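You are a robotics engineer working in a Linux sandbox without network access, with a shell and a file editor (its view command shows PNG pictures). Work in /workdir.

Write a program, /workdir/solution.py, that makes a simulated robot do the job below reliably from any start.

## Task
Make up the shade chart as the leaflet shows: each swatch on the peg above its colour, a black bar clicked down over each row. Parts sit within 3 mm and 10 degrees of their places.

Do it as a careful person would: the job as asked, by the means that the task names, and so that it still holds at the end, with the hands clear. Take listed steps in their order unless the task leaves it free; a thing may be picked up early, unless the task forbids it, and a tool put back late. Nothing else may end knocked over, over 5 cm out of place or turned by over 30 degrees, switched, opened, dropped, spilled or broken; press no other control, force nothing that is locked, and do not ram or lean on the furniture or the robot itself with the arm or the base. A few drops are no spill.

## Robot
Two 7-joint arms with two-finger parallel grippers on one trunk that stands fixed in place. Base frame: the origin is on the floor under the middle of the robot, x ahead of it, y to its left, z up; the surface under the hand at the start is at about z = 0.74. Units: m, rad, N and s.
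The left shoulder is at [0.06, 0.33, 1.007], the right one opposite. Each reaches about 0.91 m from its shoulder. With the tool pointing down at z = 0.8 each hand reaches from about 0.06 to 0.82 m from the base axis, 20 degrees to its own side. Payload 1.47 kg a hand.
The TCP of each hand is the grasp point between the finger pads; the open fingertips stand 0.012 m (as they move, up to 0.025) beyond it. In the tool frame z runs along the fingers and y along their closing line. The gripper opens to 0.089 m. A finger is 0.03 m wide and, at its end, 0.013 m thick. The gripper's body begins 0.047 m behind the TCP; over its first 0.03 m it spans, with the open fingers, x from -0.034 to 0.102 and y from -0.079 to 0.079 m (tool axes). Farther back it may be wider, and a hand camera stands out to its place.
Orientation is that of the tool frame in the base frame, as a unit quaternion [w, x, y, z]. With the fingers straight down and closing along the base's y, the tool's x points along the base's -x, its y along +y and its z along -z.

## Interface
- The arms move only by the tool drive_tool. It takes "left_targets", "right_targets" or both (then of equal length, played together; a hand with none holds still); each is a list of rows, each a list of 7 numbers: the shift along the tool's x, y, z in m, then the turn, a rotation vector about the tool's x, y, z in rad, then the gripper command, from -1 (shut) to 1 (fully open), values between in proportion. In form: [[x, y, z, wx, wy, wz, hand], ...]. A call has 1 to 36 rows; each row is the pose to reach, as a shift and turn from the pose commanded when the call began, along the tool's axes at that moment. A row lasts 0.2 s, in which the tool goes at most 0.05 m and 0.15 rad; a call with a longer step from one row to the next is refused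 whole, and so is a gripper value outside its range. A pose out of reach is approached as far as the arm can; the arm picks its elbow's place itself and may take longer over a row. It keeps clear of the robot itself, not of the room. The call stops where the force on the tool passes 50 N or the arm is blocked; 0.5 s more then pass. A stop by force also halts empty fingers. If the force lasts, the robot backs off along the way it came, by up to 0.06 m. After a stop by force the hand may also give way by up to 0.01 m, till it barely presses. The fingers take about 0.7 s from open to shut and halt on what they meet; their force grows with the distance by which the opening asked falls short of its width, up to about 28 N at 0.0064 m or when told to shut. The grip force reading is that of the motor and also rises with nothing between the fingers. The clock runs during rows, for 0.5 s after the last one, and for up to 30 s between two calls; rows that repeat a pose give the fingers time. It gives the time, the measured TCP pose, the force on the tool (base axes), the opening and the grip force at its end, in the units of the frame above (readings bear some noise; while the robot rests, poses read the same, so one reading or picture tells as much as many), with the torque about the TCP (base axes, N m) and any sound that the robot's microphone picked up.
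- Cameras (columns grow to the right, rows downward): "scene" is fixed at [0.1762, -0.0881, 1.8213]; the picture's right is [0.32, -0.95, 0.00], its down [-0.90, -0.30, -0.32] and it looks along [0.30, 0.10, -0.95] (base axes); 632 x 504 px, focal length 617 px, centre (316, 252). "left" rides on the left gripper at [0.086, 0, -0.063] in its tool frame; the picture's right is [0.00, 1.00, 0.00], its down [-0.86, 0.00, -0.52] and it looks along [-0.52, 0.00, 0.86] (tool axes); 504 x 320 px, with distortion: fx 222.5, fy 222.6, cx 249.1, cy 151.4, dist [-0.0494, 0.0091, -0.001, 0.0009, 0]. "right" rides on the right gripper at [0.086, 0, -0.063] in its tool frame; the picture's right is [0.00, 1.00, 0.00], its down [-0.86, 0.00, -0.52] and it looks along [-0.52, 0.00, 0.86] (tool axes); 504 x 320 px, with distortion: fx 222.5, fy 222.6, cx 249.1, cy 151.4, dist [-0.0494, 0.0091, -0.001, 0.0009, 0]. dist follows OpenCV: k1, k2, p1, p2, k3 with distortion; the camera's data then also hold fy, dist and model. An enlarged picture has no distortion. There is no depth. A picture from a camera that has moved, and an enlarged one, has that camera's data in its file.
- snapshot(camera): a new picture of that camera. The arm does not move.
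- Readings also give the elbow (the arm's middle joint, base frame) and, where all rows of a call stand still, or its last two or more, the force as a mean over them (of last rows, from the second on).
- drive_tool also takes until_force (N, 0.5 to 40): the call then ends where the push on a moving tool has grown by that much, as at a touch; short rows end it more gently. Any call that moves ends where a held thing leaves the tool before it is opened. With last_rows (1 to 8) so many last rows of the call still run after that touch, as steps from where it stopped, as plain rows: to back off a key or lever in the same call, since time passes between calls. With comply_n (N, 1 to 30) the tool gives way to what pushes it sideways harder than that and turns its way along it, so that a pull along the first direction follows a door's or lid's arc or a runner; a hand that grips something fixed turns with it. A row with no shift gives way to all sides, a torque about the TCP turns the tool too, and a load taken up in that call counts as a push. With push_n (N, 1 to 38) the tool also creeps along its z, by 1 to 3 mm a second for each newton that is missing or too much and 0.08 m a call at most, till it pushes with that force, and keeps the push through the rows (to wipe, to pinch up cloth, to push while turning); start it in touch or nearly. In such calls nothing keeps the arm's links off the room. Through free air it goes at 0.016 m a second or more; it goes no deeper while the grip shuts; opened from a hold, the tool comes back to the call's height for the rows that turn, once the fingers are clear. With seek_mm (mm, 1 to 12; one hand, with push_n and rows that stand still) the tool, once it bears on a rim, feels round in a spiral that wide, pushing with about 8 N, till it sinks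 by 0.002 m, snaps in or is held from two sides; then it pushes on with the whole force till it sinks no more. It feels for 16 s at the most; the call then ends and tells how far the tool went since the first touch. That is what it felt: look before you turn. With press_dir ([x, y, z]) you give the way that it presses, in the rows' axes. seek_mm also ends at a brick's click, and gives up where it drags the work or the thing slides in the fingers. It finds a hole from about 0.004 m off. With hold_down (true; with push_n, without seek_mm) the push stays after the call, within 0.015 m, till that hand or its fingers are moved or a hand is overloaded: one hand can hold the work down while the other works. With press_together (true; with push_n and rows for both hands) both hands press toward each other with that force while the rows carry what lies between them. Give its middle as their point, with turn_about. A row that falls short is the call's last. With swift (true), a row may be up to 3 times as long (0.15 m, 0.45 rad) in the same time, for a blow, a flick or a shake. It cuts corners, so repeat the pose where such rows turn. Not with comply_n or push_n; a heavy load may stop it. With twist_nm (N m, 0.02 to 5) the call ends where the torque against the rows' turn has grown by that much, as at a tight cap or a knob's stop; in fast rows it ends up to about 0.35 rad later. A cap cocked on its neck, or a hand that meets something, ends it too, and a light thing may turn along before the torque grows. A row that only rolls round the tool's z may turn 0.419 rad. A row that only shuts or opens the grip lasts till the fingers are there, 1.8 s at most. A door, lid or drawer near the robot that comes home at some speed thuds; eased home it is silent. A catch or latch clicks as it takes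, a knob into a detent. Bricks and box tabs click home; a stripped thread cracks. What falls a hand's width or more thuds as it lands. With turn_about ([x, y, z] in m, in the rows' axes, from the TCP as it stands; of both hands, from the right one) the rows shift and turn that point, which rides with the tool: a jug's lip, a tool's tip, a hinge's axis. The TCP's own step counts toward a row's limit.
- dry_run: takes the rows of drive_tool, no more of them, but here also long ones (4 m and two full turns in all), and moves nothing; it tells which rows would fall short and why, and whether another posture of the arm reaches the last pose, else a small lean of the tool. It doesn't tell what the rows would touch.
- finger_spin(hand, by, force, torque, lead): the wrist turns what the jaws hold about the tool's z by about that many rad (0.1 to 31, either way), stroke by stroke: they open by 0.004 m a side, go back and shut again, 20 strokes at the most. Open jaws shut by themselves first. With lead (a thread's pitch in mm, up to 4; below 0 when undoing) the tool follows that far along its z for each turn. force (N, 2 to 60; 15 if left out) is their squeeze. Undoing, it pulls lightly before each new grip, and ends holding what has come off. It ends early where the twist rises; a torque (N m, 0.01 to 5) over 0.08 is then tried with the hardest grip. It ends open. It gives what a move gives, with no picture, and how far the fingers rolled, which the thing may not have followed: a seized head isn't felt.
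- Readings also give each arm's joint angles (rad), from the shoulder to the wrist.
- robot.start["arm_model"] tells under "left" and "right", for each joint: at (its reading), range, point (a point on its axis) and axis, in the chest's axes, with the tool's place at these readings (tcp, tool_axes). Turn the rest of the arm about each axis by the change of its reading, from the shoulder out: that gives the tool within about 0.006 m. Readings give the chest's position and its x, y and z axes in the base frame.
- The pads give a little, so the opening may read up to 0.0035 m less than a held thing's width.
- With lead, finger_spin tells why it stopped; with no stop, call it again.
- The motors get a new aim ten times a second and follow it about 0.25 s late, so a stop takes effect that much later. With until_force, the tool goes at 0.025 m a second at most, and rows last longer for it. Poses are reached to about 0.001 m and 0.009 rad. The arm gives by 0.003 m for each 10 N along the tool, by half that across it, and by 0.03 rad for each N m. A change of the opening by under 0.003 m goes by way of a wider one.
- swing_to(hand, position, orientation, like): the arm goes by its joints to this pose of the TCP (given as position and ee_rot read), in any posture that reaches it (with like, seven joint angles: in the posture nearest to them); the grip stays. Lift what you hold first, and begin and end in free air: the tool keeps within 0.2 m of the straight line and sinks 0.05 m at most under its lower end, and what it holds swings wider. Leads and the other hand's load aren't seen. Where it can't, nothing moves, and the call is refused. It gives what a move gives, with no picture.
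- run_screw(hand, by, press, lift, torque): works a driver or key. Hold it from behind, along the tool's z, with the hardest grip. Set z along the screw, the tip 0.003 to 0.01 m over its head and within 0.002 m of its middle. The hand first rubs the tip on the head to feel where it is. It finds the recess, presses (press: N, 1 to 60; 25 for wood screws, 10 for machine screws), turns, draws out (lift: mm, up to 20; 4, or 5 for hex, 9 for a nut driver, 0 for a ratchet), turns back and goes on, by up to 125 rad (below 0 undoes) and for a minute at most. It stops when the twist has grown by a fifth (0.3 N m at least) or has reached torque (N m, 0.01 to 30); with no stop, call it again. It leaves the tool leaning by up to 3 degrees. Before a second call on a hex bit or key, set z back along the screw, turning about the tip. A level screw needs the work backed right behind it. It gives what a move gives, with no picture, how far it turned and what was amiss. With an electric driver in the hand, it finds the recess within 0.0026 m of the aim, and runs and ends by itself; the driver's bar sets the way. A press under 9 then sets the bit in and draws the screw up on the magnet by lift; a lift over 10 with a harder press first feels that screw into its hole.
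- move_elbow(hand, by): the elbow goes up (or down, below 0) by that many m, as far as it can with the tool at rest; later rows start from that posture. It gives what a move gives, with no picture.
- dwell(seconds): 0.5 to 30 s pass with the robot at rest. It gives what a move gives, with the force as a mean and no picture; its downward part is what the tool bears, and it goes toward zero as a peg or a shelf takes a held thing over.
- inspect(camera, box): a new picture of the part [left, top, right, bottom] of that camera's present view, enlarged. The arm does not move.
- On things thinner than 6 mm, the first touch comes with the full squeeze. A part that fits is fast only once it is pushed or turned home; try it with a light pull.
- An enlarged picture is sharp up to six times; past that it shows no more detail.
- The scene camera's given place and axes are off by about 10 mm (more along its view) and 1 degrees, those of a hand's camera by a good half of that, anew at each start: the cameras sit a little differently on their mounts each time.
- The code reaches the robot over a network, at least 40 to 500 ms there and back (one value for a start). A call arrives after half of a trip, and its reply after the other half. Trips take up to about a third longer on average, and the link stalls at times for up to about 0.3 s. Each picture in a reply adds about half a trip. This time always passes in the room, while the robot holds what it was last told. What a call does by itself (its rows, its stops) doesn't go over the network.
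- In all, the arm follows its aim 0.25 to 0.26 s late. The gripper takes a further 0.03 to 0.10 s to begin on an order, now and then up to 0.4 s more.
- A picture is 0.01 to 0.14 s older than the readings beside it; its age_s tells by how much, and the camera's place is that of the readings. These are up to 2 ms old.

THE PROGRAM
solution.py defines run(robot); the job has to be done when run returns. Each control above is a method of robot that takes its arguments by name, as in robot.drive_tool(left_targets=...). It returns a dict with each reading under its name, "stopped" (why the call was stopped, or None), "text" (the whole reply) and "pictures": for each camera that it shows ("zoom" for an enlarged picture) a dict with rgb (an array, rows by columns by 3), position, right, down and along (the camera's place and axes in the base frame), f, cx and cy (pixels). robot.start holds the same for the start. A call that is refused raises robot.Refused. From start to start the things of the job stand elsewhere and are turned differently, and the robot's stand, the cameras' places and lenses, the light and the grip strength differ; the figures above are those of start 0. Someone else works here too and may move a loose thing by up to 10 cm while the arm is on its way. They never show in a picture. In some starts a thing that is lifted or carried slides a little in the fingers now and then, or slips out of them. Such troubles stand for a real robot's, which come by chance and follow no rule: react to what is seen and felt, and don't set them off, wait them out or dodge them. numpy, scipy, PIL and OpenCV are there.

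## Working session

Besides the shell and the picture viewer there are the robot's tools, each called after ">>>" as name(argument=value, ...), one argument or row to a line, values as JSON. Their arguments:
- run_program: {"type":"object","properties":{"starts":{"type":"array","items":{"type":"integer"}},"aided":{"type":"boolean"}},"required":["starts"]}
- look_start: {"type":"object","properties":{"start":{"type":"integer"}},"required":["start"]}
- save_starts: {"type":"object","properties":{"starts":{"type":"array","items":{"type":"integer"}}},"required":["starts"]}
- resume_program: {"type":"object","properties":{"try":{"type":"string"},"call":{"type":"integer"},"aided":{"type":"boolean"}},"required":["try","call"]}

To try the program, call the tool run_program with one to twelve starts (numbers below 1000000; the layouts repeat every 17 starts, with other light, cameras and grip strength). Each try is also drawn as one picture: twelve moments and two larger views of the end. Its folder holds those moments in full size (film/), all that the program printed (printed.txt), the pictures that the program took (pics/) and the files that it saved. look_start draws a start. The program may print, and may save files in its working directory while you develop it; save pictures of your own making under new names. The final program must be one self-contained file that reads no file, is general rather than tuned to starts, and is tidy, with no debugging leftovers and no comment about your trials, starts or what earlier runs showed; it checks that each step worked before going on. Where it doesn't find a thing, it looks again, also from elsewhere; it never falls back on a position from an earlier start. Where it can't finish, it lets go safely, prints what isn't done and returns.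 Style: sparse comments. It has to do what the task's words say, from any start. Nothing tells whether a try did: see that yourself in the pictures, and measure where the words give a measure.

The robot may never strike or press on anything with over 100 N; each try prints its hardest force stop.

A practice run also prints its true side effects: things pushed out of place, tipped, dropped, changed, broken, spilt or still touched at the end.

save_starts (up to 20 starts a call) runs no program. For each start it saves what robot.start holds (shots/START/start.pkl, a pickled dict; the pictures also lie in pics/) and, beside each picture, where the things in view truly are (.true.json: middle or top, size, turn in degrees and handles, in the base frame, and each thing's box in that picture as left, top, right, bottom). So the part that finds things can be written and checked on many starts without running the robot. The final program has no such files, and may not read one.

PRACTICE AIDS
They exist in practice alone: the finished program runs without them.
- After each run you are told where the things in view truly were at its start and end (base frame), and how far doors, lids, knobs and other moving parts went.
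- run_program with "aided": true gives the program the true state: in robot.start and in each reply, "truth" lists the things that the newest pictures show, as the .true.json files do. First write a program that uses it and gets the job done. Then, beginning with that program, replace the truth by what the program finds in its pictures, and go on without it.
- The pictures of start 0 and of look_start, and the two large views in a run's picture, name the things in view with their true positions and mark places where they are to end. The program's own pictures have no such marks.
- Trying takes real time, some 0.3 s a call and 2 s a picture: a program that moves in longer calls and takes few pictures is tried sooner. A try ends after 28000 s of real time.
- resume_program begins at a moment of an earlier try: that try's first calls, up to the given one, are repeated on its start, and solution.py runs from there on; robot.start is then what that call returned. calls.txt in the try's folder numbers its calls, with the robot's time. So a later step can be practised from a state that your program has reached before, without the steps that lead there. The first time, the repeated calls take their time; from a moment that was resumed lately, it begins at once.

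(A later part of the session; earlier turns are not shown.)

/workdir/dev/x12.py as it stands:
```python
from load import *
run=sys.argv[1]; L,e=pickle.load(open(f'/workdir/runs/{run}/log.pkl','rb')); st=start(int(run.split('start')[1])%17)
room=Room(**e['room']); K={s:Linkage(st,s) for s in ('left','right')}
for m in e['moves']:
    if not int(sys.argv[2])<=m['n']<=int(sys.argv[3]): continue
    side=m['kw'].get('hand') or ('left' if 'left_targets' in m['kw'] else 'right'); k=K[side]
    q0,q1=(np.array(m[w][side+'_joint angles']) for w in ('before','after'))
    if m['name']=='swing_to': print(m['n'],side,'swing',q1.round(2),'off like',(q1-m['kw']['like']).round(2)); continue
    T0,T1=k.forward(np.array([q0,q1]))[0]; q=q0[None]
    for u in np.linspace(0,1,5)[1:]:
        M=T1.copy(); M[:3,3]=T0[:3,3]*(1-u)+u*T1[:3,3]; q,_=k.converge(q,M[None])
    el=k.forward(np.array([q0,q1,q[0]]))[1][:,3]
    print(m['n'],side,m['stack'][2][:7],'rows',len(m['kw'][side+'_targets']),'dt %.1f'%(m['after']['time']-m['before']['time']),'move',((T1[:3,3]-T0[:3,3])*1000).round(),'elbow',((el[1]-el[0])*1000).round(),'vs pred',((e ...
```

```bash
cd /workdir; grep "leant" runs/032_start63/debug.txt | cut -c1-200; export OPENBLAS_NUM_THREADS=1; cd dev; python x12.py 032_start63 36 100 | cut -c1-200
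```

```text
[46 p17] NOTE drive_tool ['drive', 'slide', 'rise'] ['the left forearm leant on something, up to 22 N', 'stopped in row 3 (left hand): the arm was blocked (forearm on something outside); the commanded
37 left swing [-0.56 -0.33  1.15  2.58  0.24  0.8  -1.14] off like [ 0.01  0.01 -0.01 -0.   -0.01  0.    0.01]
39 left grip rows 1 dt 1.7 move [ 1. -0.  0.] elbow [-0.  0.  0.] vs pred [0. 0. 0.] [ 0.  0. -0.  0. -0. -0.  0.]
40 left slide rows 3 dt 2.7 move [ -0.   7. -50.] elbow [63. 26.  7.] vs pred [-2. -2. -0.] [-0.01 -0.01  0.01  0.    0.02 -0.   -0.01]
41 left slide rows 1 dt 1.3 move [  1.  -1. -12.] elbow [  5. -12.  -3.] vs pred [1. 1. 0.] [-0.01  0.    0.01  0.   -0.01 -0.    0.01]
42 left slide rows 1 dt 0.8 move [-1. -1. -5.] elbow [ -1. -13.  -3.] vs pred [-0. -0. -0.] [ 0. -0. -0. -0.  0.  0. -0.]
43 left slide rows 1 dt 0.8 move [-1.  1. -3.] elbow [ 0. -3. -1.] vs pred [0. 0. 0.] [-0.  0.  0.  0. -0. -0.  0.]
44 left grip rows 1 dt 1.0 move [ 0. -0.  0.] elbow [0. 3. 1.] vs pred [-0. -0. -0.] [ 0. -0. -0. -0.  0.  0. -0.]
45 left slide rows 1 dt 1.2 move [-0.  0. 19.] elbow [29. 79.  6.] vs pred [33. 52. -0.] [-0.22  0.2   0.18 -0.01 -0.35  0.04  0.26]
46 left slide rows 3 dt 2.1 move [ 1. -6. 36.] elbow [-4. 43. -2.] vs pred [ -7. -10.   3.] [-0.07 -0.04  0.07  0.    0.05 -0.02 -0.04]
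47 left swing [-0.05  0.51  0.79  1.73 -0.14  1.01 -1.19] off like [-0.01  0.    0.01  0.01 -0.01 -0.    0.01]
48 left swing [ 0.4   0.72  0.24  1.4   0.03  1.04 -1.86] off like [-0.03 -0.    0.04  0.01 -0.02 -0.01  0.01]
49 left swing [ 0.87  0.92 -0.3   1.06  0.16  1.06 -2.53] off like [-0.04 -0.02  0.08  0.01 -0.08 -0.02  0.03]
51 left slide rows 3 dt 3.5 move [  6.   3. -49.] elbow [  8.  -7. -22.] vs pred [-2. -2. -1.] [ 0.01  0.   -0.02 -0.    0.02  0.   -0.01]
54 left slide rows 1 dt 1.6 move [ 1. -2. -4.] elbow [ 6.  0. -9.] vs pred [0. 0. 0.] [-0. -0.  0.  0. -0. -0.  0.]
55 left slide rows 1 dt 1.0 move [ 0. -1. -3.] elbow [-0. -0.  0.] vs pred [0. 0. 0.] [-0. -0.  0.  0. -0. -0.  0.]
56 left slide rows 1 dt 0.8 move [-0.  2. -2.] elbow [ 1.  0. -2.] vs pred [0. 0. 0.] [-0. -0.  0.  0. -0. -0.  0.]
57 left slide rows 1 dt 0.8 move [-0. -1. -4.] elbow [ 0. -1. -2.] vs pred [0. 0. 0.] [-0. -0.  0.  0. -0. -0.  0.]
58 left slide rows 1 dt 0.9 move [ 1. -0. -3.] elbow [ 0. -1. -1.] vs pred [0. 0. 0.] [-0. -0.  0.  0. -0. -0.  0.]
59 left slide rows 1 dt 0.8 move [-0. -0. -1.] elbow [-1. -0.  1.] vs pred [0. 0. 0.] [-0. -0.  0.  0. -0. -0.  0.]
60 left slide rows 1 dt 1.1 move [ 1.  2. -3.] elbow [ 1.  1. -0.] vs pred [0. 0. 0.] [-0. -0.  0.  0. -0. -0.  0.]
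61 left grip rows 1 dt 1.1 move [-2.  0. -2.] elbow [ 0. -1. -2.] vs pred [0. 0. 0.] [-0. -0.  0.  0. -0. -0.  0.]
62 left slide rows 1 dt 0.9 move [-0. -0. 20.] elbow [-2.  2.  8.] vs pred [0. 0. 0.] [-0.   -0.    0.01  0.   -0.01 -0.    0.  ]
63 left slide rows 3 dt 1.4 move [-6.  0. 51.] elbow [-13.   7.  31.] vs pred [1. 1. 0.] [-0.01 -0.    0.01  0.   -0.01 -0.    0.01]
64 left grip rows 1 dt 1.4 move [0. 0. 0.] elbow [0. 0. 0.] vs pred [0. 0. 0.] [0. 0. 0. 0. 0. 0. 0.]
66 left swing [ 1.55  0.29 -1.07  2.27  0.37  0.76 -1.12] off like [-0.06 -0.05  0.07  0.01 -0.07 -0.02  0.05]
68 left grip rows 1 dt 1.5 move [ 0. -0.  0.] elbow [ 0. -1. -0.] vs pred [0. 0. 0.] [-0. -0.  0.  0. -0. -0.  0.]
69 left slide rows 2 dt 2.7 move [  0.  -1. -50.] elbow [ 15. -33. -19.] vs pred [-0. -0. -0.] [ 0.  0. -0. -0.  0.  0. -0.]
70 left slide rows 1 dt 1.0 move [ -0.  -0. -12.] elbow [ 5. -7. -6.] vs pred [0. 1. 0.] [-0. -0.  0.  0. -0. -0.  0.]
71 left slide rows 1 dt 0.9 move [-0.  0. -5.] elbow [ 2. -1. -1.] vs pred [0. 0. 0.] [-0. -0.  0.  0. -0. -0.  0.]
72 left slide rows 1 dt 0.7 move [-0.  1. -4.] elbow [ 2. -2. -2.] vs pred [0. 0. 0.] [-0. -0.  0.  0. -0. -0.  0.]
73 left grip rows 1 dt 1.0 move [-0. -0.  0.] elbow [1. 1. 0.] vs pred [0. 0. 0.] [-0. -0.  0.  0. -0. -0.  0.]
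74 left slide rows 1 dt 0.9 move [ 0.  1. 19.] elbow [-9.  8.  7.] vs pred [-2. -3. -1.] [ 0.02  0.01 -0.02 -0.    0.02  0.01 -0.01]
75 left slide rows 3 dt 1.2 move [ 1. -1. 52.] elbow [-15.  34.  20.] vs pred [2. 3. 1.] [-0.02 -0.01  0.02  0.   -0.02 -0.    0.01]
76 left swing [ 0.99  0.92 -0.35  1.05  0.3   1.22 -2.5 ] off like [-0.02 -0.01  0.04  0.   -0.03 -0.    0.01]
78 left slide rows 2 dt 3.2 move [  0.   0. -50.] elbow [  4.  -6. -14.] vs pred [1. 1. 0.] [-0.01 -0.    0.02  0.   -0.01 -0.    0.01]
81 left slide rows 1 dt 1.7 move [ 1. -1. -4.] elbow [ 4. -0. -6.] vs pred [0. 0. 0.] [-0. -0.  0.  0. -0. -0.  0.]
82 left slide rows 1 dt 0.8 move [ 1.  0. -4.] elbow [ 3. -1. -5.] vs pred [0. 0. 0.] [-0. -0.  0.  0. -0. -0.  0.]
83 left slide rows 1 dt 0.8 move [-1. -1. -1.] elbow [-0. -0. -0.] vs pred [0. 0. 0.] [-0. -0.  0.  0. -0. -0.  0.]
84 left slide rows 1 dt 0.8 move [ 0.  0. -4.] elbow [-0.  1.  1.] vs pred [0. 0. 0.] [-0. -0.  0.  0. -0. -0.  0.]
85 left slide rows 1 dt 0.8 move [ 1.  0. -2.] elbow [ 0. -1. -2.] vs pred [0. 0. 0.] [-0. -0.  0.  0. -0. -0.  0.]
86 left slide rows 1 dt 0.8 move [ 0.  0. -3.] elbow [ 1. -0. -1.] vs pred [0. 0. 0.] [-0. -0.  0.  0. -0. -0.  0.]
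87 left slide rows 1 dt 0.8 move [-1. -1. -3.] elbow [ 0.  0. -0.] vs pred [0. 0. 0.] [-0. -0.  0.  0. -0. -0.  0.]
88 left grip rows 1 dt 1.0 move [-1.  1. -1.] elbow [-1.  0.  1.] vs pred [0. 0. 0.] [-0. -0.  0.  0. -0. -0.  0.]
89 left slide rows 1 dt 0.9 move [ 1. -0. 20.] elbow [-1.  3.  8.] vs pred [0. 0. 0.] [-0.   -0.    0.01  0.   -0.01 -0.    0.  ]
90 left slide rows 3 dt 1.3 move [-1.  1. 49.] elbow [-5.  7. 18.] vs pred [1. 1. 0.] [-0.01 -0.    0.01  0.   -0.01 -0.    0.01]
91 left grip rows 1 dt 1.4 move [ 1. -0.  1.] elbow [-0.  0.  0.] vs pred [0. 0. 0.] [-0. -0.  0. -0. -0. -0.  0.]
93 left swing [-0.81 -0.12  0.82  2.45  0.33  0.88  0.27] off like [ 0.05  0.   -0.05  0.   -0.01 -0.    0.01]
94 left swing [-1.36 -0.3   1.29  2.54  0.44  0.74  2.3 ] off like [ 0.02  0.02 -0.02  0.   -0.02 -0.    0.01]
96 left grip rows 1 dt 1.7 move [ 1. -1.  0.] elbow [-0. -0.  0.] vs pred [-0.  0.  0.] [ 0.  0. -0.  0. -0. -0.  0.]
97 left slide rows 3 dt 2.6 move [  1.   1. -50.] elbow [38. 25. -1.] vs pred [ 0. -6. -1.] [ 0.03 -0.02 -0.02 -0.    0.04  0.01 -0.03]
98 left slide rows 1 dt 1.0 move [ -1.  -1. -13.] elbow [ 11. -10.  -5.] vs pred [ 0. -1. -0.] [ 0. -0. -0. -0.  0.  0. -0.]
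99 left slide rows 1 dt 0.8 move [ 0. -0. -5.] elbow [ 4. -4. -2.] vs pred [ 0. -0. -0.] [ 0. -0. -0. -0.  0.  0. -0.]
100 left slide rows 1 dt 0.8 move [ 1.  0. -2.] elbow [ 4. -2. -2.] vs pred [ 0. -0. -0.] [ 0. -0. -0. -0.  0.  0. -0.]
```

```bash
cd /workdir; ls; wc -l src/*.py; cat dev/build.sh; cat src/p7_plan.py
```

```text
__pycache__
dev
pics
runs
shots
solution.py
src
start0
view
   92 src/p0_head.py
   83 src/p1_picture.py
   47 src/p2_board.py
  128 src/p3_fit.py
   29 src/p4_room.py
  186 src/p5_parts.py
   92 src/p5z_grips.py
  110 src/p6_body.py
   73 src/p7_plan.py
  177 src/p8_arm.py
  549 src/p9_job.py
 1566 total
#!/bin/bash
cd /workdir; cat src/p*.py > /tmp/body.py
if [ -z "$1" ]; then cp /tmp/body.py solution.py; else cat /tmp/body.py dev/harness.py dev/$1.py > solution.py; fi
python -m py_compile solution.py && wc -l solution.py
class Planner:
    """Finds postures for one arm and ways between them."""

    SWIVELS = (0.3, 0.1, 0.55)
    MARGINS = np.array([0.012, 0.02, 0.02, 0.04, 0.04, 0.008, 0.03])
    # At the work the hand moves slowly, so it may come this much nearer if it has to.
    SLACK = np.array([0, 0.014, 0, 0, 0, 0, np.inf])

    def __init__(self, start, side, room):
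        self.linkage, self.room = Linkage(start, side), room
        self.q = self.rest = np.array(start[side + '_joint angles'])
        self.other, self.random = None, np.random.default_rng(0)

    def gaps(self, q, load):
        """Room to spare toward wall, leaflet, back wall, the arm itself, the resting arm, and under hand and load."""
        tool, middles, radii = self.linkage.spheres(q)
        _, others, other_radii = self.other.linkage.spheres(self.other.rest[None])
        apart = (cdist(middles.reshape(-1, 3), others[0]) - other_radii).min(1).reshape(len(q), -1) - radii
        folded = norm(middles[:, 9:, None] - middles[:, None, :4], axis=-1).min(2) - radii[9:] - radii[0]
        load = np.vstack([Linkage.TIPS, load])
        ends = apply(tool, load[:, :3])
        upright = self.room.upright_gaps(np.concatenate([middles, ends], 1), np.r_[radii, load[:, 3]])
        heights = np.c_[self.room.height(middles, radii), self.room.height(ends, load[:, 3])]
        return tool, np.c_[upright, folded.min(1), apart.min(1), heights] - self.MARGINS

    def postures(self, chains, load=NO_LOAD):
        """For each chain of tool poses the best posture at its first pose, and its cost (infinite if there is none)."""
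        swivel = np.repeat(self.SWIVELS, len(chains))
        chains = np.concatenate([chains] * len(self.SWIVELS))
        first, good = self.linkage.solve(chains[:, 0], swivel)
        cost = np.where(good, 0.3 * abs(swivel - self.SWIVELS[0]), np.inf)
        for k in range(chains.shape[1]):
            live = np.flatnonzero(np.isfinite(cost))
            if not len(live):
                break
            q, good = self.linkage.converge(first[live], chains[live, k])
            gaps = self.gaps(q, load)[1]
            good &= self.linkage.in_range(q) & (gaps > -self.SLACK).all(1) & (abs(q - first[live]).max(1) < 1)
            gap = gaps[:, :5].min(1)
            strains = (15 * (0.03 - gap), -600 * gap, 0.3 - abs(q[:, 1]), 0.9 - q[:, 3],
                       0.6 * (abs(q[:, 4]) - 1.6), 0.55 - q[:, 5])
            cost[live] += np.where(good, np.maximum(strains, 0).sum(0) / chains.shape[1], np.inf)
        cost = cost.reshape(len(self.SWIVELS), -1)
        return first.reshape(*cost.shape, 7)[cost.argmin(0), np.arange(cost.shape[1])], cost.min(0)

    def swings(self, starts, ends, load, least):
        """The lengths of straight swings in joint space; infinite where one is not clear or strays."""
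        along = np.linspace(0, 1, 20)[:, None]
        tool, gaps = self.gaps((starts[:, None] + along * (ends - starts)[:, None]).reshape(-1, 7), load)
        path = tool[:, :3, 3].reshape(len(starts), -1, 3)
        stray = norm(path - path[:, :1] - along * (path[:, -1:] - path[:, :1]), axis=-1).max(1)
        sink = path[:, [0, -1], 2].min(1) - path[..., 2].min(1)
        clear = (gaps >= least).reshape(len(starts), -1).all(1) & (stray < 0.15) & (sink < 0.035)
        length = norm(np.diff(path, axis=1) * (1, 1, 2), axis=-1).sum(1) + 0.05 * norm(ends - starts, axis=1)
        return np.where(clear, length, np.inf)

    def route(self, start, goal, load, direct=True):
        """The postures to swing through on the way to the goal, or None."""
        least = np.minimum(self.gaps(np.array([start, goal]), load)[1].min(0) - 0.004, 0)
        if direct and np.isfinite(self.swings(start[None], goal[None], load, least)[0]):
            return [goal]
        for spread in (0.08, 0.2, 0.4):
            share = np.repeat(self.random.uniform(0.1, 0.9, (150, 2)), (6, 1), axis=1)
            vias = start + share * (goal - start) + self.random.normal(0, spread, (150, 7))
            vias = np.clip(vias, self.linkage.low, self.linkage.high)
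            vias = vias[(self.gaps(vias, load)[1] > 0.005).all(1)]
            if len(vias):
                length = sum(self.swings(vias, np.tile(end, (len(vias), 1)), load, least) for end in (start, goal))
                if np.isfinite(length.min()):
                    return [vias[length.argmin()], goal]
        return None
```

```bash
cd /workdir; cat src/p6_body.py; cat src/p8_arm.py
```

```text
def revolve(axis, angles):
    K, a = np.cross(np.eye(3), axis), angles[:, None, None]
    return np.eye(3) + np.sin(a) * K + (1 - np.cos(a)) * (K @ K)


class Linkage:
    """The kinematics and the bulk of one arm, for many postures at once."""

    # Spheres in the tool frame: x, y, z, radius.
    HAND = np.array([(x, y, z, 0.022) for x in (-0.014, 0.014) for y in (-0.058, 0, 0.058) for z in (-0.067, -0.11)]
                    + [(0.086, 0, -0.065, 0.024), (0.05, 0, -0.075, 0.025)]
                    + [(0, 0, z, 0.05) for z in (-0.15, -0.205, -0.26)])
    TIPS = np.array([(x, y, z, 0.006) for x in (-0.011, 0.011) for y, z in ((-0.05, 0.006), (0, 0.019), (0.05, 0.006))])

    def __init__(self, start, side):
        model = start['arm_model'][side]
        self.outward = 1 if side == 'left' else -1
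        self.at, limits = np.array(model['at']), np.array(model['range'])
        self.points = np.array(model['point']) + start['chest position']
        self.axes = np.array(model['axis']) / norm(model['axis'], axis=1)[:, None]
        self.tool = pose(*(np.array(model['tcp']) + start['chest position']))
        self.tool[:3, :3] = Rotation.from_matrix(np.transpose(model['tool_axes'])).as_matrix()
        self.shoulder = self.points[0]
        self.low = np.maximum(limits[:, 0] + 0.12, (-9, -9, -9, 0.62, -9, 0.33, -9))
        self.high = np.minimum(limits[:, 1] - 0.12, (9, 9, 9, 2.85, 9, 2.1, 9))

    def forward(self, q):
        T = np.tile(np.eye(4), (len(q), 1, 1))
        points, axes = [], []
        for i in range(7):
            points.append(apply(T, self.points[i]))
            axes.append(T[:, :3, :3] @ self.axes[i])
            T[:, :3, :3] = T[:, :3, :3] @ revolve(self.axes[i], q[:, i] - self.at[i])
            T[:, :3, 3] = points[-1] - T[:, :3, :3] @ self.points[i]
        return T @ self.tool, np.stack(points, 1), np.stack(axes, 1)

    def guess(self, targets, swivel):
        reach = apply(targets, (0, 0, -0.247)) - self.shoulder
        q = np.tile([0, 0.5, 0, 1.6, 0, 1.0, 0], (len(targets), 1))
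        q[:, 2] = 2 * swivel * self.axes[0, 2]
        q[:, 0] = np.arctan2(reach[:, 1], reach[:, 0]) * self.axes[0, 2] - q[:, 2]
        tool, _, axes = self.forward(q)
        D = inv(tool) @ targets
        q[:, 6] = np.arctan2(D[:, 1, 0] - D[:, 0, 1], D[:, 0, 0] + D[:, 1, 1]) * (axes[:, 6] * tool[:, :3, 2]).sum(1)
        return q

    def converge(self, q, targets, swivel=None):
        """Move postures to the targets, by the least motion unless the elbow's swivel to the right is given."""
        q, todo = q.copy(), np.arange(len(q))
        for _ in range(20):
            tool, points, axes = self.forward(q[todo])
            turn = Rotation.from_matrix(targets[todo, :3, :3] @ np.swapaxes(tool[:, :3, :3], 1, 2)).as_rotvec()
            error = np.c_[targets[todo, :3, 3] - tool[:, :3, 3], 0.3 * turn]
            J = np.concatenate([np.cross(axes, tool[:, None, :3, 3] - points), 0.3 * axes], 2)
            if swivel is not None:
                error = np.c_[error, 0.3 * (swivel[todo] - axes[:, 3, 2])]
                J = np.concatenate([J, 0.3 * np.cross(axes, axes[:, 3:4])[..., 2:] * (np.arange(7) < 3)[:, None]], 2)
            step = np.linalg.solve(J @ np.swapaxes(J, 1, 2) + 2e-5 * np.eye(7), J @ error[..., None])[..., 0]
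            q[todo] += step / np.maximum(1, abs(step).max(1, keepdims=True) / 0.5)
            q[:, [3, 5]] = np.maximum(q[:, [3, 5]], self.low[[3, 5]] + 1e-3)
            todo = todo[norm(error, axis=1) > 3e-4]
            if not len(todo):
                break
        return q, ~np.isin(np.arange(len(q)), todo)

    def in_range(self, q):
        return ((q > self.low) & (q < self.high)).all(1)

    def solve(self, targets, swivel):
        """Postures that reach the targets, and which of them do."""
        q, good = self.converge(self.guess(targets, swivel), targets, swivel)
        twisted = np.cos(q[:, 2]) < 0
        q[twisted, :3] = q[twisted, :3] * (1, -1, 1) + (np.pi, 0, np.pi)
        q = (q + np.pi) % (2 * np.pi) - np.pi
        return q, good & self.in_range(q)

    def spheres(self, q):
        """The tool's poses, and middles and radii of spheres that cover column, upper arm, forearm and hand."""
        tool, points, axes = self.forward(q)
        shoulder, elbow, wrist, out = points[:, 1], points[:, 3], points[:, 5], self.outward * axes
        links = [shoulder - (0, 0, 0.16), shoulder - (0, 0, 0.08), shoulder, (shoulder + points[:, 2]) / 2,
                 points[:, 2], elbow + 0.085 * out[:, 3], elbow + 0.02 * out[:, 3], 0.65 * elbow + 0.35 * wrist,
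                 0.3 * elbow + 0.7 * wrist + 0.06 * out[:, 5], wrist + 0.072 * out[:, 5], wrist]
        middles = np.concatenate([np.stack(links, 1), apply(tool, self.HAND[:, :3])], 1)
        return tool, middles, np.r_[np.full(len(links), 0.05), self.HAND[:, 3]]


class Room:
    """What the arms have to keep clear of."""

    def __init__(self, wall, board, leaflet):
        self.wall, self.board, self.leaflet = wall, board, leaflet

    def upright_gaps(self, middles, radii):
        x, y, z = np.moveaxis(apply(inv(self.leaflet), middles), -1, 0)
        sine, cosine = np.sin(LEAFLET_LEAN), np.cos(LEAFLET_LEAN)
        leaflet = np.max([z * cosine - x * sine, abs(y) - LEAFLET_WIDTH / 2, z - LEAFLET_LENGTH * sine], 0)
        behind = self.leaflet[0, 3] + 0.22 - middles[..., 0]
        return (np.stack([self.wall - middles[..., 1], leaflet, behind], 1) - radii).min(-1)

    def off_board(self, points):
        """How far outside the board's outline points are."""
        return (abs(apply(inv(self.board), points)[..., :2]) - BOARD[:2]).max(-1)

    def height(self, middles, radii):
        """Above the table, or above the pegs where the board is."""
        pegs = BOARD[2] + PEG_TOP
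        return (middles[..., 2] - radii - TABLE - np.clip(pegs + radii - self.off_board(middles), 0, pegs)).min(-1)


def twist(T):
    return np.r_[T[:3, 3], Rotation.from_matrix(T[:3, :3]).as_rotvec()]


class Arm(Planner):
    """One arm with its hand and camera."""

    PARKING = {'left': (0.33, 0.30, 1.1), 'right': (0.36, -0.46, 1.0)}

    def __init__(self, robot, side, room):
        super().__init__(robot.start, side, room)
        self.robot, self.side = robot, side
        self.read(robot.start)
        self.lens, self.lens_tool, self.aim = Picture(robot.start['pictures'][side]), self.T, self.T
        self.mount, self.width, self.parked, self.perch = np.zeros(6), FULL_OPEN, False, None
        self.held, self.bulk, self.heard = None, NO_LOAD, ''

    @property
    def load(self):
        return NO_LOAD if self.held is None else np.c_[apply(self.held, self.bulk[:, :3]), self.bulk[:, 3]]

    def read(self, reply):
        w, *xyz = reply[self.side + '_ee_rot']
        self.T = pose(*reply[self.side + '_position'])
        self.T[:3, :3] = Rotation.from_quat([*xyz, w]).as_matrix()
        self.q = np.array(reply[self.side + '_joint angles'])
        self.opening, self.force = reply[self.side + '_opening'], np.array(reply[self.side + '_contact_force'])

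    def command(self, control, target, **arguments):
        """Send a move; tell whether something stopped it."""
        try:
            reply = control(**arguments)
        except self.robot.Refused as refusal:
            raise NoWay(f'the {self.side} arm was refused a move: {refusal}') from refusal
        self.read(reply)
        self.aim, self.parked = self.T if reply['stopped'] else target, False
        self.heard += ''.join(line for line in reply['text'].splitlines() if line.startswith('heard'))
        if self.held is not None and self.opening < 0.006:
            self.held = None
            raise Lost('it slipped out of the fingers')
        return bool(reply['stopped'])

    def drive(self, rows, target, **options):
        rows = [[*row.tolist(), 2 * self.width / FULL_OPEN - 1] for row in rows]
        return self.command(self.robot.drive_tool, target, **{self.side + '_targets': rows}, **options)

    def slide(self, target, **options):
        """A straight move of the tool; it makes up for most of the last move's error."""
        row = twist(inv(self.T) @ target) - 0.3 * twist(inv(self.T) @ self.aim)
        n = int(min(36, 1 + max(norm(row[:3]) / 0.025, norm(row[3:]) / 0.12)))
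        return self.drive([row * k / n for k in range(1, n + 1)], target, **options)

    def grip(self, width):
        self.width = min(float(width), FULL_OPEN)
        self.drive([np.zeros(6)], self.aim)

    def descend(self, target, heights, force):
        """Step down toward a pose until the hand meets that force; tell how far above the pose it then is."""
        if self.perch is None:
            self.perch = self.T
        for height in heights:
            if self.slide(raised(target, height), until_force=force) or self.force[2] > force:
                break
        return self.T[2, 3] - target[2, 3]

    def rise(self):
        """Straight up off the work, then back to where the hand came down from."""
        if self.perch is not None:
            self.slide(raised(self.T, min(0.02, self.perch[2, 3] - self.T[2, 3])))
            self.slide(self.perch)
            self.perch = None

    def release(self, play):
        width, self.held = self.opening + play, None
        self.grip(width)
        self.rise()

    def back_out(self):
        self.grip(0.05)
        self.slide(self.T @ pose(z=-0.1))
        self.park()

    def swing(self, goal):
        """In stages where the load would tip far in one go."""
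        up = self.linkage.forward(np.linspace(self.q, goal, 20))[0][:, 2, :3]
        tipping = 0 if self.held is None else norm(np.diff(up, axis=0), axis=1).sum()
        for q in np.linspace(self.q, goal, 2 + int(tipping / 0.45))[1:]:
            target = self.linkage.forward(q[None])[0][0]
            *xyz, w = Rotation.from_matrix(target[:3, :3]).as_quat().tolist()
            if self.command(self.robot.swing_to, target, hand=self.side, position=target[:3, 3].tolist(),
                            orientation=[w, *xyz], like=q.tolist()):
                raise Trouble(f'the {self.side} arm was stopped on its way')

    def detour(self, goal):
        """A way to a posture by way of one high over the table."""
        middle = self.room.board[:3, 3] + (-0.05, 0.15 * self.linkage.outward, 0)
        stops, cost = self.postures(self.lookouts(middle, 0.28)[0][:, None], self.load)
        for k in np.argsort(cost + abs(stops - (self.q + goal) / 2).max(1))[:4]:
            legs = self.route(self.q, stops[k], self.load), self.route(stops[k], goal, self.load)
            if np.isfinite(cost[k]) and all(legs):
                return legs[0] + legs[1]
        raise NoWay(f'the {self.side} arm finds no way')

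    def travel(self, goal):
        """Swing to a posture; where a swing is refused, try another way."""
        for attempt in range(3):
            way = self.route(self.q, goal, self.load, direct=attempt == 0) or self.detour(goal)
            with contextlib.suppress(NoWay):
                for q in way:
                    self.swing(q)
                return
        raise NoWay(f'the {self.side} arm is refused every way')

    def go(self, chains, penalty=0.0):
        """Go to the first pose of the best of these chains of poses, and tell which that is."""
        self.rise()
        q, cost = self.postures(chains, self.load)
        cost += penalty + 0.06 * abs(q - self.q).max(1)
        for k in np.argsort(cost)[:min(5, np.isfinite(cost).sum())]:
            with contextlib.suppress(NoWay):
                self.travel(q[k])
                return k
        raise NoWay(f'the {self.side} arm cannot get there')

    def park(self):
        if not self.parked:
            poses = pose(*self.PARKING[self.side], self.linkage.outward * np.arange(0, 3, 0.5)) @ TOOL_DOWN
            self.go(poses[:, None], np.arange(len(poses)))
            self.rest, self.parked = self.q, True

    def take_turn(self):
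        """Get the other arm out of the way, and the fingers out of the camera's view."""
        self.other.park()
        if self.held is None and self.width < FULL_OPEN:
            self.rise()
            self.grip(FULL_OPEN)

    def lookouts(self, point, distance):
        """Tool poses from which the camera faces a point, and how slanted each view is."""
        yaw, lean, aside = grid(np.linspace(-np.pi, np.pi, 12, endpoint=False), (-0.2, 0.1, 0.4, 0.7), (0.1, 0.3)).T
        T = pose(*point, yaw, lean) @ TOOL_DOWN
        sight = np.stack([-np.sin(CAMERA_TILT - aside), 0 * yaw, np.cos(CAMERA_TILT - aside)], -1)
        return T @ pose(*(-distance * sight - CAMERA).T), abs(CAMERA_TILT - aside - lean)

    def look(self, points=None):
        """A picture from the hand's camera, enlarged to these points of the room if any are given."""
        if points is None:
            data = self.robot.snapshot(camera=self.side)['pictures'][self.side]
        else:
            data = self.robot.inspect(camera=self.side, box=self.window(points))['pictures']['zoom']
        picture = Picture(data, self.mount)
        finger = np.vstack([grid((-PAD, PAD), (0, 0.013), [0]), grid((-PAD, PAD), (0, 0.022), [-0.055])])
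        for side in (1, -1):
            picture.hide(apply(self.T, (finger + (0, self.opening / 2, fingertip(self.opening))) * (1, side, 1)))
        return picture

    def window(self, points):
        pixels = self.lens.remount(self.mount).project(apply(self.lens_tool @ inv(self.T), points))
        size = np.array(self.lens.log.shape[1::-1])
        pixels = np.clip(pixels, 0, size)
        half = size / 2 * np.clip(1.2 * (np.ptp(pixels, axis=0) / size).max(), 0.2, 1)
        middle = np.clip((pixels.min(0) + pixels.max(0)) / 2, half, size - half)
        return np.r_[middle - half, middle + half].round().astype(int).tolist()

    def views(self, point, distances, half=None):
        """Pictures of a place: the first from straight above, the others from directions as different as can be."""
        self.take_turn()
        pictures, taken = [], []
        for distance in distances:
            poses, slant = self.lookouts(point, distance)
            places, axes = apply(poses, CAMERA) - point, poses[:, :3, :3].reshape(-1, 9)
            traits = np.c_[2 * places / distance, axes]
            taken.append(traits[self.go(poses[:, None], -cdist(traits, taken).min(1) if taken else slant)])
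            pictures.append(self.look(None if half is None else point + grid((-half, half), (-half, half), [0])))
        return pictures
```

```bash
cd /workdir; sed -n 1,290p src/p9_job.py
```

```text
class Part:
    """A loose part: its seat in the board's frame, and where it lies (None while that is not known)."""

    def __init__(self, name, seat):
        self.name, self.seat = name, seat
        self.T, self.done, self.touched, self.effort = None, False, False, 0
        self.attitude, self.unclicked = pose(), False



class Swatch(Part):
    model, points = staticmethod(swatch_model), SWATCH_POINTS
    bulk = np.array([(0, 0, 0.008, 0.008), (-0.045, 0, 0.008, 0.01)])
    # The ways onto the seat, and how deep the peg goes in.
    entries, entry_penalties = pose()[None], np.zeros(1)
    depth = PEG_TOP

    @staticmethod
    def grips(T):
        return Grips.on_tab() if T[2, 2] > 0 else Grips.from_behind(), Grips.anyhow(T)

    @staticmethod
    def match(picture, near):
        """The pose in a picture that should show the part near a pose, or None if it is not there."""
        T, quality = fit([picture], swatch_model, loose(near), (0.002, 0.002, 0.0005, 0.06, 0.01, 0.01), 0.002)
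        return face_up([picture], T) if quality > 0.55 else None

    def in_seat(self, board):
        if self.T is None:
            return False
        seat, middle = board @ self.seat, self.points.mean(0)
        return norm(apply(self.T, middle) - apply(seat, middle)) < 0.0028 and difference(self.T, seat)[1] < 0.1


class Bar(Part):
    model, points = staticmethod(bar_model), BAR_POINTS
    bulk = grid(np.linspace(-0.11, 0.11, 5), [0], [0.007], [0.008])
    turns = grid((0, np.pi), (0, -0.12, 0.12, -0.2, 0.2, -0.26, 0.26, -0.32, 0.32))
    entries, entry_penalties = pose(yaw=turns[:, 0], roll=turns[:, 1]), 12 * abs(turns[:, 1])
    depth = POST_TOP - POST_SHOULDER

    @staticmethod
    def grips(T):
        return Grips.on_bar(),

    @staticmethod
    def match(picture, near):
        T, quality = fit_bar([picture], near, (0.002, 0.0015, 0.0015, 0.01, 0.012, 0.005))
        return T if quality > 0.55 else None


class Scene:
    """What is known of the table, and the looks that keep it up to date."""

    def __init__(self, robot):
        self.robot, self.random = robot, np.random.default_rng(0)
        pictures = [Picture(data) for data in robot.start['pictures'].values()]
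        board = self.spot_board(pictures)
        # Until the hands' cameras have had a look, wall and leaflet are given a wide berth.
        wall, leaflet = min(find_wall(pictures, board), 0.5) - 0.02, find_leaflet(pictures, board) @ pose(-0.02)
        self.room = Room(wall, board, leaflet)
        self.arms = self.left, self.right = Arm(robot, 'left', self.room), Arm(robot, 'right', self.room)
        self.left.other, self.right.other = self.right, self.left
        self.swatches = [Swatch(f'swatch {k + 1}', pose(*peg)) for k, peg in enumerate(PEGS)]
        self.bars = [Bar(f'bar {k + 1}', pose(x, 0, POST_SHOULDER, np.pi / 2)) for k, x in enumerate(ROWS)]
        self.parts = self.swatches + self.bars
        self.colours, self.table_points, self.leads = None, [], []

    @staticmethod
    def spot_board(pictures):
        ahead = pose(0.58, 0, TABLE + BOARD[2])
        guesses = [guess for picture in pictures for guess in board_guesses(picture, ahead, 0.35, np.pi)]
        return max(guesses, key=score)[0]

    def get_bearings(self):
        pictures = self.calibrate(self.right) + self.calibrate(self.left)
        self.colours = dot_colours(pictures[-5:], self.room.board)
        pictures += self.left.views(np.array([self.room.board[0, 3] + 0.06, 0.33, TABLE]), [0.32])
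        self.room.leaflet = find_leaflet(pictures, self.room.board)
        self.room.wall = min(find_wall(pictures, self.room.board), 0.6) - 0.005

    def calibrate(self, arm):
        """Work out from several views of the board where it lies and how the hand's camera sits on its mount."""
        model = board_model()
        for _ in range(4):
            pictures = arm.views(self.room.board[:3, 3], (0.30, 0.22, 0.26, 0.2, 0.24))
            either_way = self.room.board @ pose(yaw=[0, np.pi])
            first, _ = max((find_board(pictures[0], model, near, 0.16, 1.0) for near in either_way), key=score)
            level = pose(*first[:2, 3], TABLE + BOARD[2], heading(first))
            sightings = [Sighting(p, model, find_board(p, model, level, 0.03, 0.15)[0], 0.002) for p in pictures]

            def misses(x):
                for picture in pictures:
                    picture.remount(x[:6])
                return np.concatenate([s.misses(level @ pose(*x[6:])) for s in sightings])

            spread = [0.005] * 3 + [0.008] * 3 + [0.02, 0.02, 0.0005, 0.05]
            x = adjust(misses, np.zeros(10), spread, (30, 10, 4, 2, 1, 1, 1))
            misses(x)
            board = level @ pose(*x[6:])
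            if min(s.agreement(board) for s in sightings) > 0.7:
                arm.mount, self.room.board = x[:6], board
                return pictures
            arm.park()
            self.room.board = self.spot_board([Picture(self.robot.snapshot(camera='scene')['pictures']['scene'])])
        raise Trouble('the board was not found')

    def follow_board(self, picture):
        """The board is loose, so its place is measured anew whenever it matters; tell whether it was seen."""
        model = board_model(*([k for k, part in enumerate(parts) if part.done] for parts in (self.swatches, self.bars)))
        before, doubt = self.room.board, (0.003, 0.003, 0.015)
        board, quality = fit([picture], model, lying(before), doubt, 0.003)
        if quality < 0.8:
            T, _ = find_board(picture, model, before, 0.13, 0.7)
            moved, better = fit([picture], model, lying(pose(*T[:2, 3], before[2, 3], heading(T))), doubt, 0.003)
            if better > quality + 0.08:
                board, quality = moved, better
        if quality > 0.42:
            self.room.board = board
        return quality > 0.42

    def look_at_board(self, arm):
        for k in range(3):
            picture, = arm.views(self.room.board[:3, 3] + self.jitter(0.02 * k), [0.26 + 0.03 * k])
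            if self.follow_board(picture):
                return
        raise Trouble('the board was not found')

    def board_stays(self, arm, part):
        """A look at the board from where the hand is; tell whether it still lies where it did."""
        before, picture = self.room.board, arm.look()
        picture.hide(apply(part.T if arm.held is None else arm.T @ arm.held, part.points))
        if self.follow_board(picture) and difference(before, self.room.board)[0] < 0.008:
            return True
        self.room.board = before
        self.look_at_board(arm)
        return False

    def jitter(self, size):
        return self.random.uniform(-size, size, 3) * (1, 1, 0)

    def nearer_arm(self, point):
        return self.left if point[1] > self.room.board[1, 3] - 0.05 else self.right

    def may_lie_at(self, T):
        """Whether a loose part could be there: not in the robot, the leaflet or the board, and not a seated one."""
        if T[0, 3] < 0.16 or self.room.upright_gaps(T[None, None, :3, 3], 0).min() < 0:
            return False
        if T[2, 3] < TABLE + BOARD[2] / 2 and self.room.off_board(T[:3, 3]) < 0.005:
            return False
        place = apply(inv(self.room.board), T[:3, 3])[:2]
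        return not any(part.done and norm(part.seat[:2, 3] - place) < 0.008 for part in self.parts)

    def may_lie_flat_at(self, T):
        return self.may_lie_at(T) and (T[2, 3] < TABLE + BOARD[2] / 2 or self.room.off_board(T[:3, 3]) < 0.012)

    def on_board(self, T, points):
        return self.room.off_board(apply(T, points)).min() < -0.004

    def swatch_lookouts(self):
        """Places to look at: where something was lost, beside the board, and then all round."""
        x, y = self.room.board[:2, 3]
        near, far = y + 0.21, self.room.wall - 0.13
        xs = x + np.array([-0.11, 0.05, 0.21])
        beside = [*grid(xs, [near]), *grid(xs[::-1], [far])]
        around = grid(x + np.array([-0.16, -0.02, 0.12, 0.26]), np.arange(y - 0.22, far + 0.1, 0.15))
        around = sorted(around, key=lambda at: norm(at - (self.leads + [(x, near)])[0]))
        return [np.array([*at, TABLE]) + self.jitter(0.015) for at in self.leads + beside + around]

    def survey_swatches(self):
        """Find all loose swatches and tell them apart by matching their colours to the dots."""
        wanted = [k for k, swatch in enumerate(self.swatches) if not swatch.done]
        found, matches = [], {}
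        for centre in self.swatch_lookouts():
            try:
                picture, = self.nearer_arm(centre).views(centre, [0.28], 0.095)
            except NoWay:
                continue
            for level in (0, BOARD[2]):
                found += find_swatches(picture, centre + (0, 0, level), 0.17, self.may_lie_flat_at)
            found = distinct(found, same_tab)
            if found:
                poses, qualities, colours = zip(*found)
                costs = colour_costs(colours, self.colours[wanted])
                pairs = zip(*linear_sum_assignment(costs - 0.3 * np.array(qualities)[:, None]))
                matches = {wanted[j]: poses[i] for i, j in pairs if costs[i, j] < 0.3}
            if len(matches) == len(wanted):
                break
        for k in wanted:
            self.swatches[k].T = matches.get(k)
        self.table_points += [apply(T, SWATCH_POINTS) for T in matches.values()]

    def survey_bars(self):
        """The bars are all alike; one that has fallen on the board is taken first, else the least crowded."""
        wanted = [bar for bar in self.bars if not bar.done]
        x, y = self.room.board[:2, 3]
        found = []
        for at in self.leads + [(x, y - 0.26), (x - 0.1, y - 0.36), (x + 0.1, y - 0.36), (x, y), (x, y + 0.26)]:
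            centre = np.array([*at, TABLE]) + self.jitter(0.015)
            with contextlib.suppress(NoWay):
                pictures = self.nearer_arm(centre).views(centre, [0.33] * 4, 0.17)
                for picture, seat in itertools.product(pictures, [bar.seat for bar in self.bars if bar.done]):
                    picture.hide(apply(self.room.board @ seat, BAR_POINTS))
                found = distinct(found + find_bars(pictures, centre, 0.26, self.may_lie_at), in_line)
            if len(found) >= len(wanted):
                break
        for bar, finding in itertools.zip_longest(wanted, found[:len(wanted)]):
            bar.T = finding and finding[0]
        grips = Grips.on_bar()

        def hindrance(bar):
            crowded, _ = crowding(bar.T @ grips.poses, grips.widths, self.room, self.obstacles(bar))
            return not self.on_board(bar.T, bar.points), (crowded + grips.penalties).min()

        for bar, T in zip(wanted, [bar.T for bar in sorted(wanted[:len(found)], key=hindrance)]):
            bar.T = T

    def review(self):
        """Check place and colour of the seated swatches that no bar holds yet."""
        self.look_at_board(self.left)
        colours = {}
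        for row, bar in zip(np.arange(len(PEGS)).reshape(len(ROWS), -1), self.bars):
            seated = [k for k in row if self.swatches[k].done and not bar.done]
            if not seated:
                continue
            seats = self.room.board @ pose(*PEGS[seated].T)
            picture = self.left.look(np.vstack(apply(seats, SWATCH_POINTS)))
            for other in self.bars:
                if other.T is not None:
                    picture.hide(apply(other.T, BAR_POINTS))
            for k, seat in zip(seated, seats):
                swatch, colour = self.swatches[k], tuft_colour(picture, seat)
                swatch.T = swatch.match(picture, seat)
                swatch.done = swatch.in_seat(self.room.board)
                if swatch.done and np.isfinite(colour).all():
                    colours[k] = colour
        if colours:
            order = np.array(list(colours))
            _, best = linear_sum_assignment(colour_costs(list(colours.values()), self.colours[order]))
            for k in order[order != order[best]]:
                self.swatches[k].T, self.swatches[k].done = None, False

    def survey(self, part):
        if isinstance(part, Bar):
            self.look_at_board(self.right)
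            self.survey_bars()
            self.review()
        else:
            self.review()
            self.survey_swatches()
        if part.T is None:
            raise Lost('it was not found')

    def examine(self, swatch):
        """A swatch that has fallen may lie in any attitude, so it is looked at from three sides."""
        middle = apply(swatch.T, swatch.points.mean(0))
        pictures = self.nearer_arm(middle).views(middle, [0.18] * 3, 0.045)
        T, quality = fit(pictures, swatch_model, loose(swatch.T), SWATCH_DOUBT, 0.003)
        if quality < 0.5:
            raise Lost('it is no longer where it was')
        doubt = (0.001, 0.001, 0.001, 0.02, 0.05, 0.05)
        swatch.T, _ = fit(pictures, swatch_model, loose(face_up(pictures, T)), doubt, 0.001)
        swatch.done = swatch.in_seat(self.room.board)

    @staticmethod
    def measure_hold(arm, part):
        """How the part sits between the fingers. One view tells little of depth, so that is varied last."""
        T, pivot = arm.T @ arm.held, arm.T @ pose(z=TIP - 0.005)
        points = apply(T, part.points)
        picture = arm.look(points[norm(points - apply(arm.T, CAMERA), axis=1) < 0.14])

        def shifted(x, y, yaw, pitch, z=0):
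            return pivot @ pose(x, y, z, yaw, pitch) @ inv(pivot) @ T

        found, quality = fit([picture], part.model, shifted, (0.0015, 0.0004, 0.005, 0.04), 0.0015)
        if quality < 0.62:
            slid, better = fit([picture], part.model, shifted, (0.004, 0.0004, 0.005, 0.15, 0.0025), 0.002)
            if better > quality + 0.12:
                found, quality = slid, better
        if quality < 0.4:
            raise Trouble('it has shifted in the fingers')
        arm.held = inv(arm.T) @ found

    def obstacles(self, part):
        board = self.room.board
        others = [apply(board @ p.seat if p.done else p.T, p.points) for p in self.parts
                  if p is not part and (p.done or p.T is not None)]
        return np.vstack([apply(board, BOARD_POINTS), *others])
```

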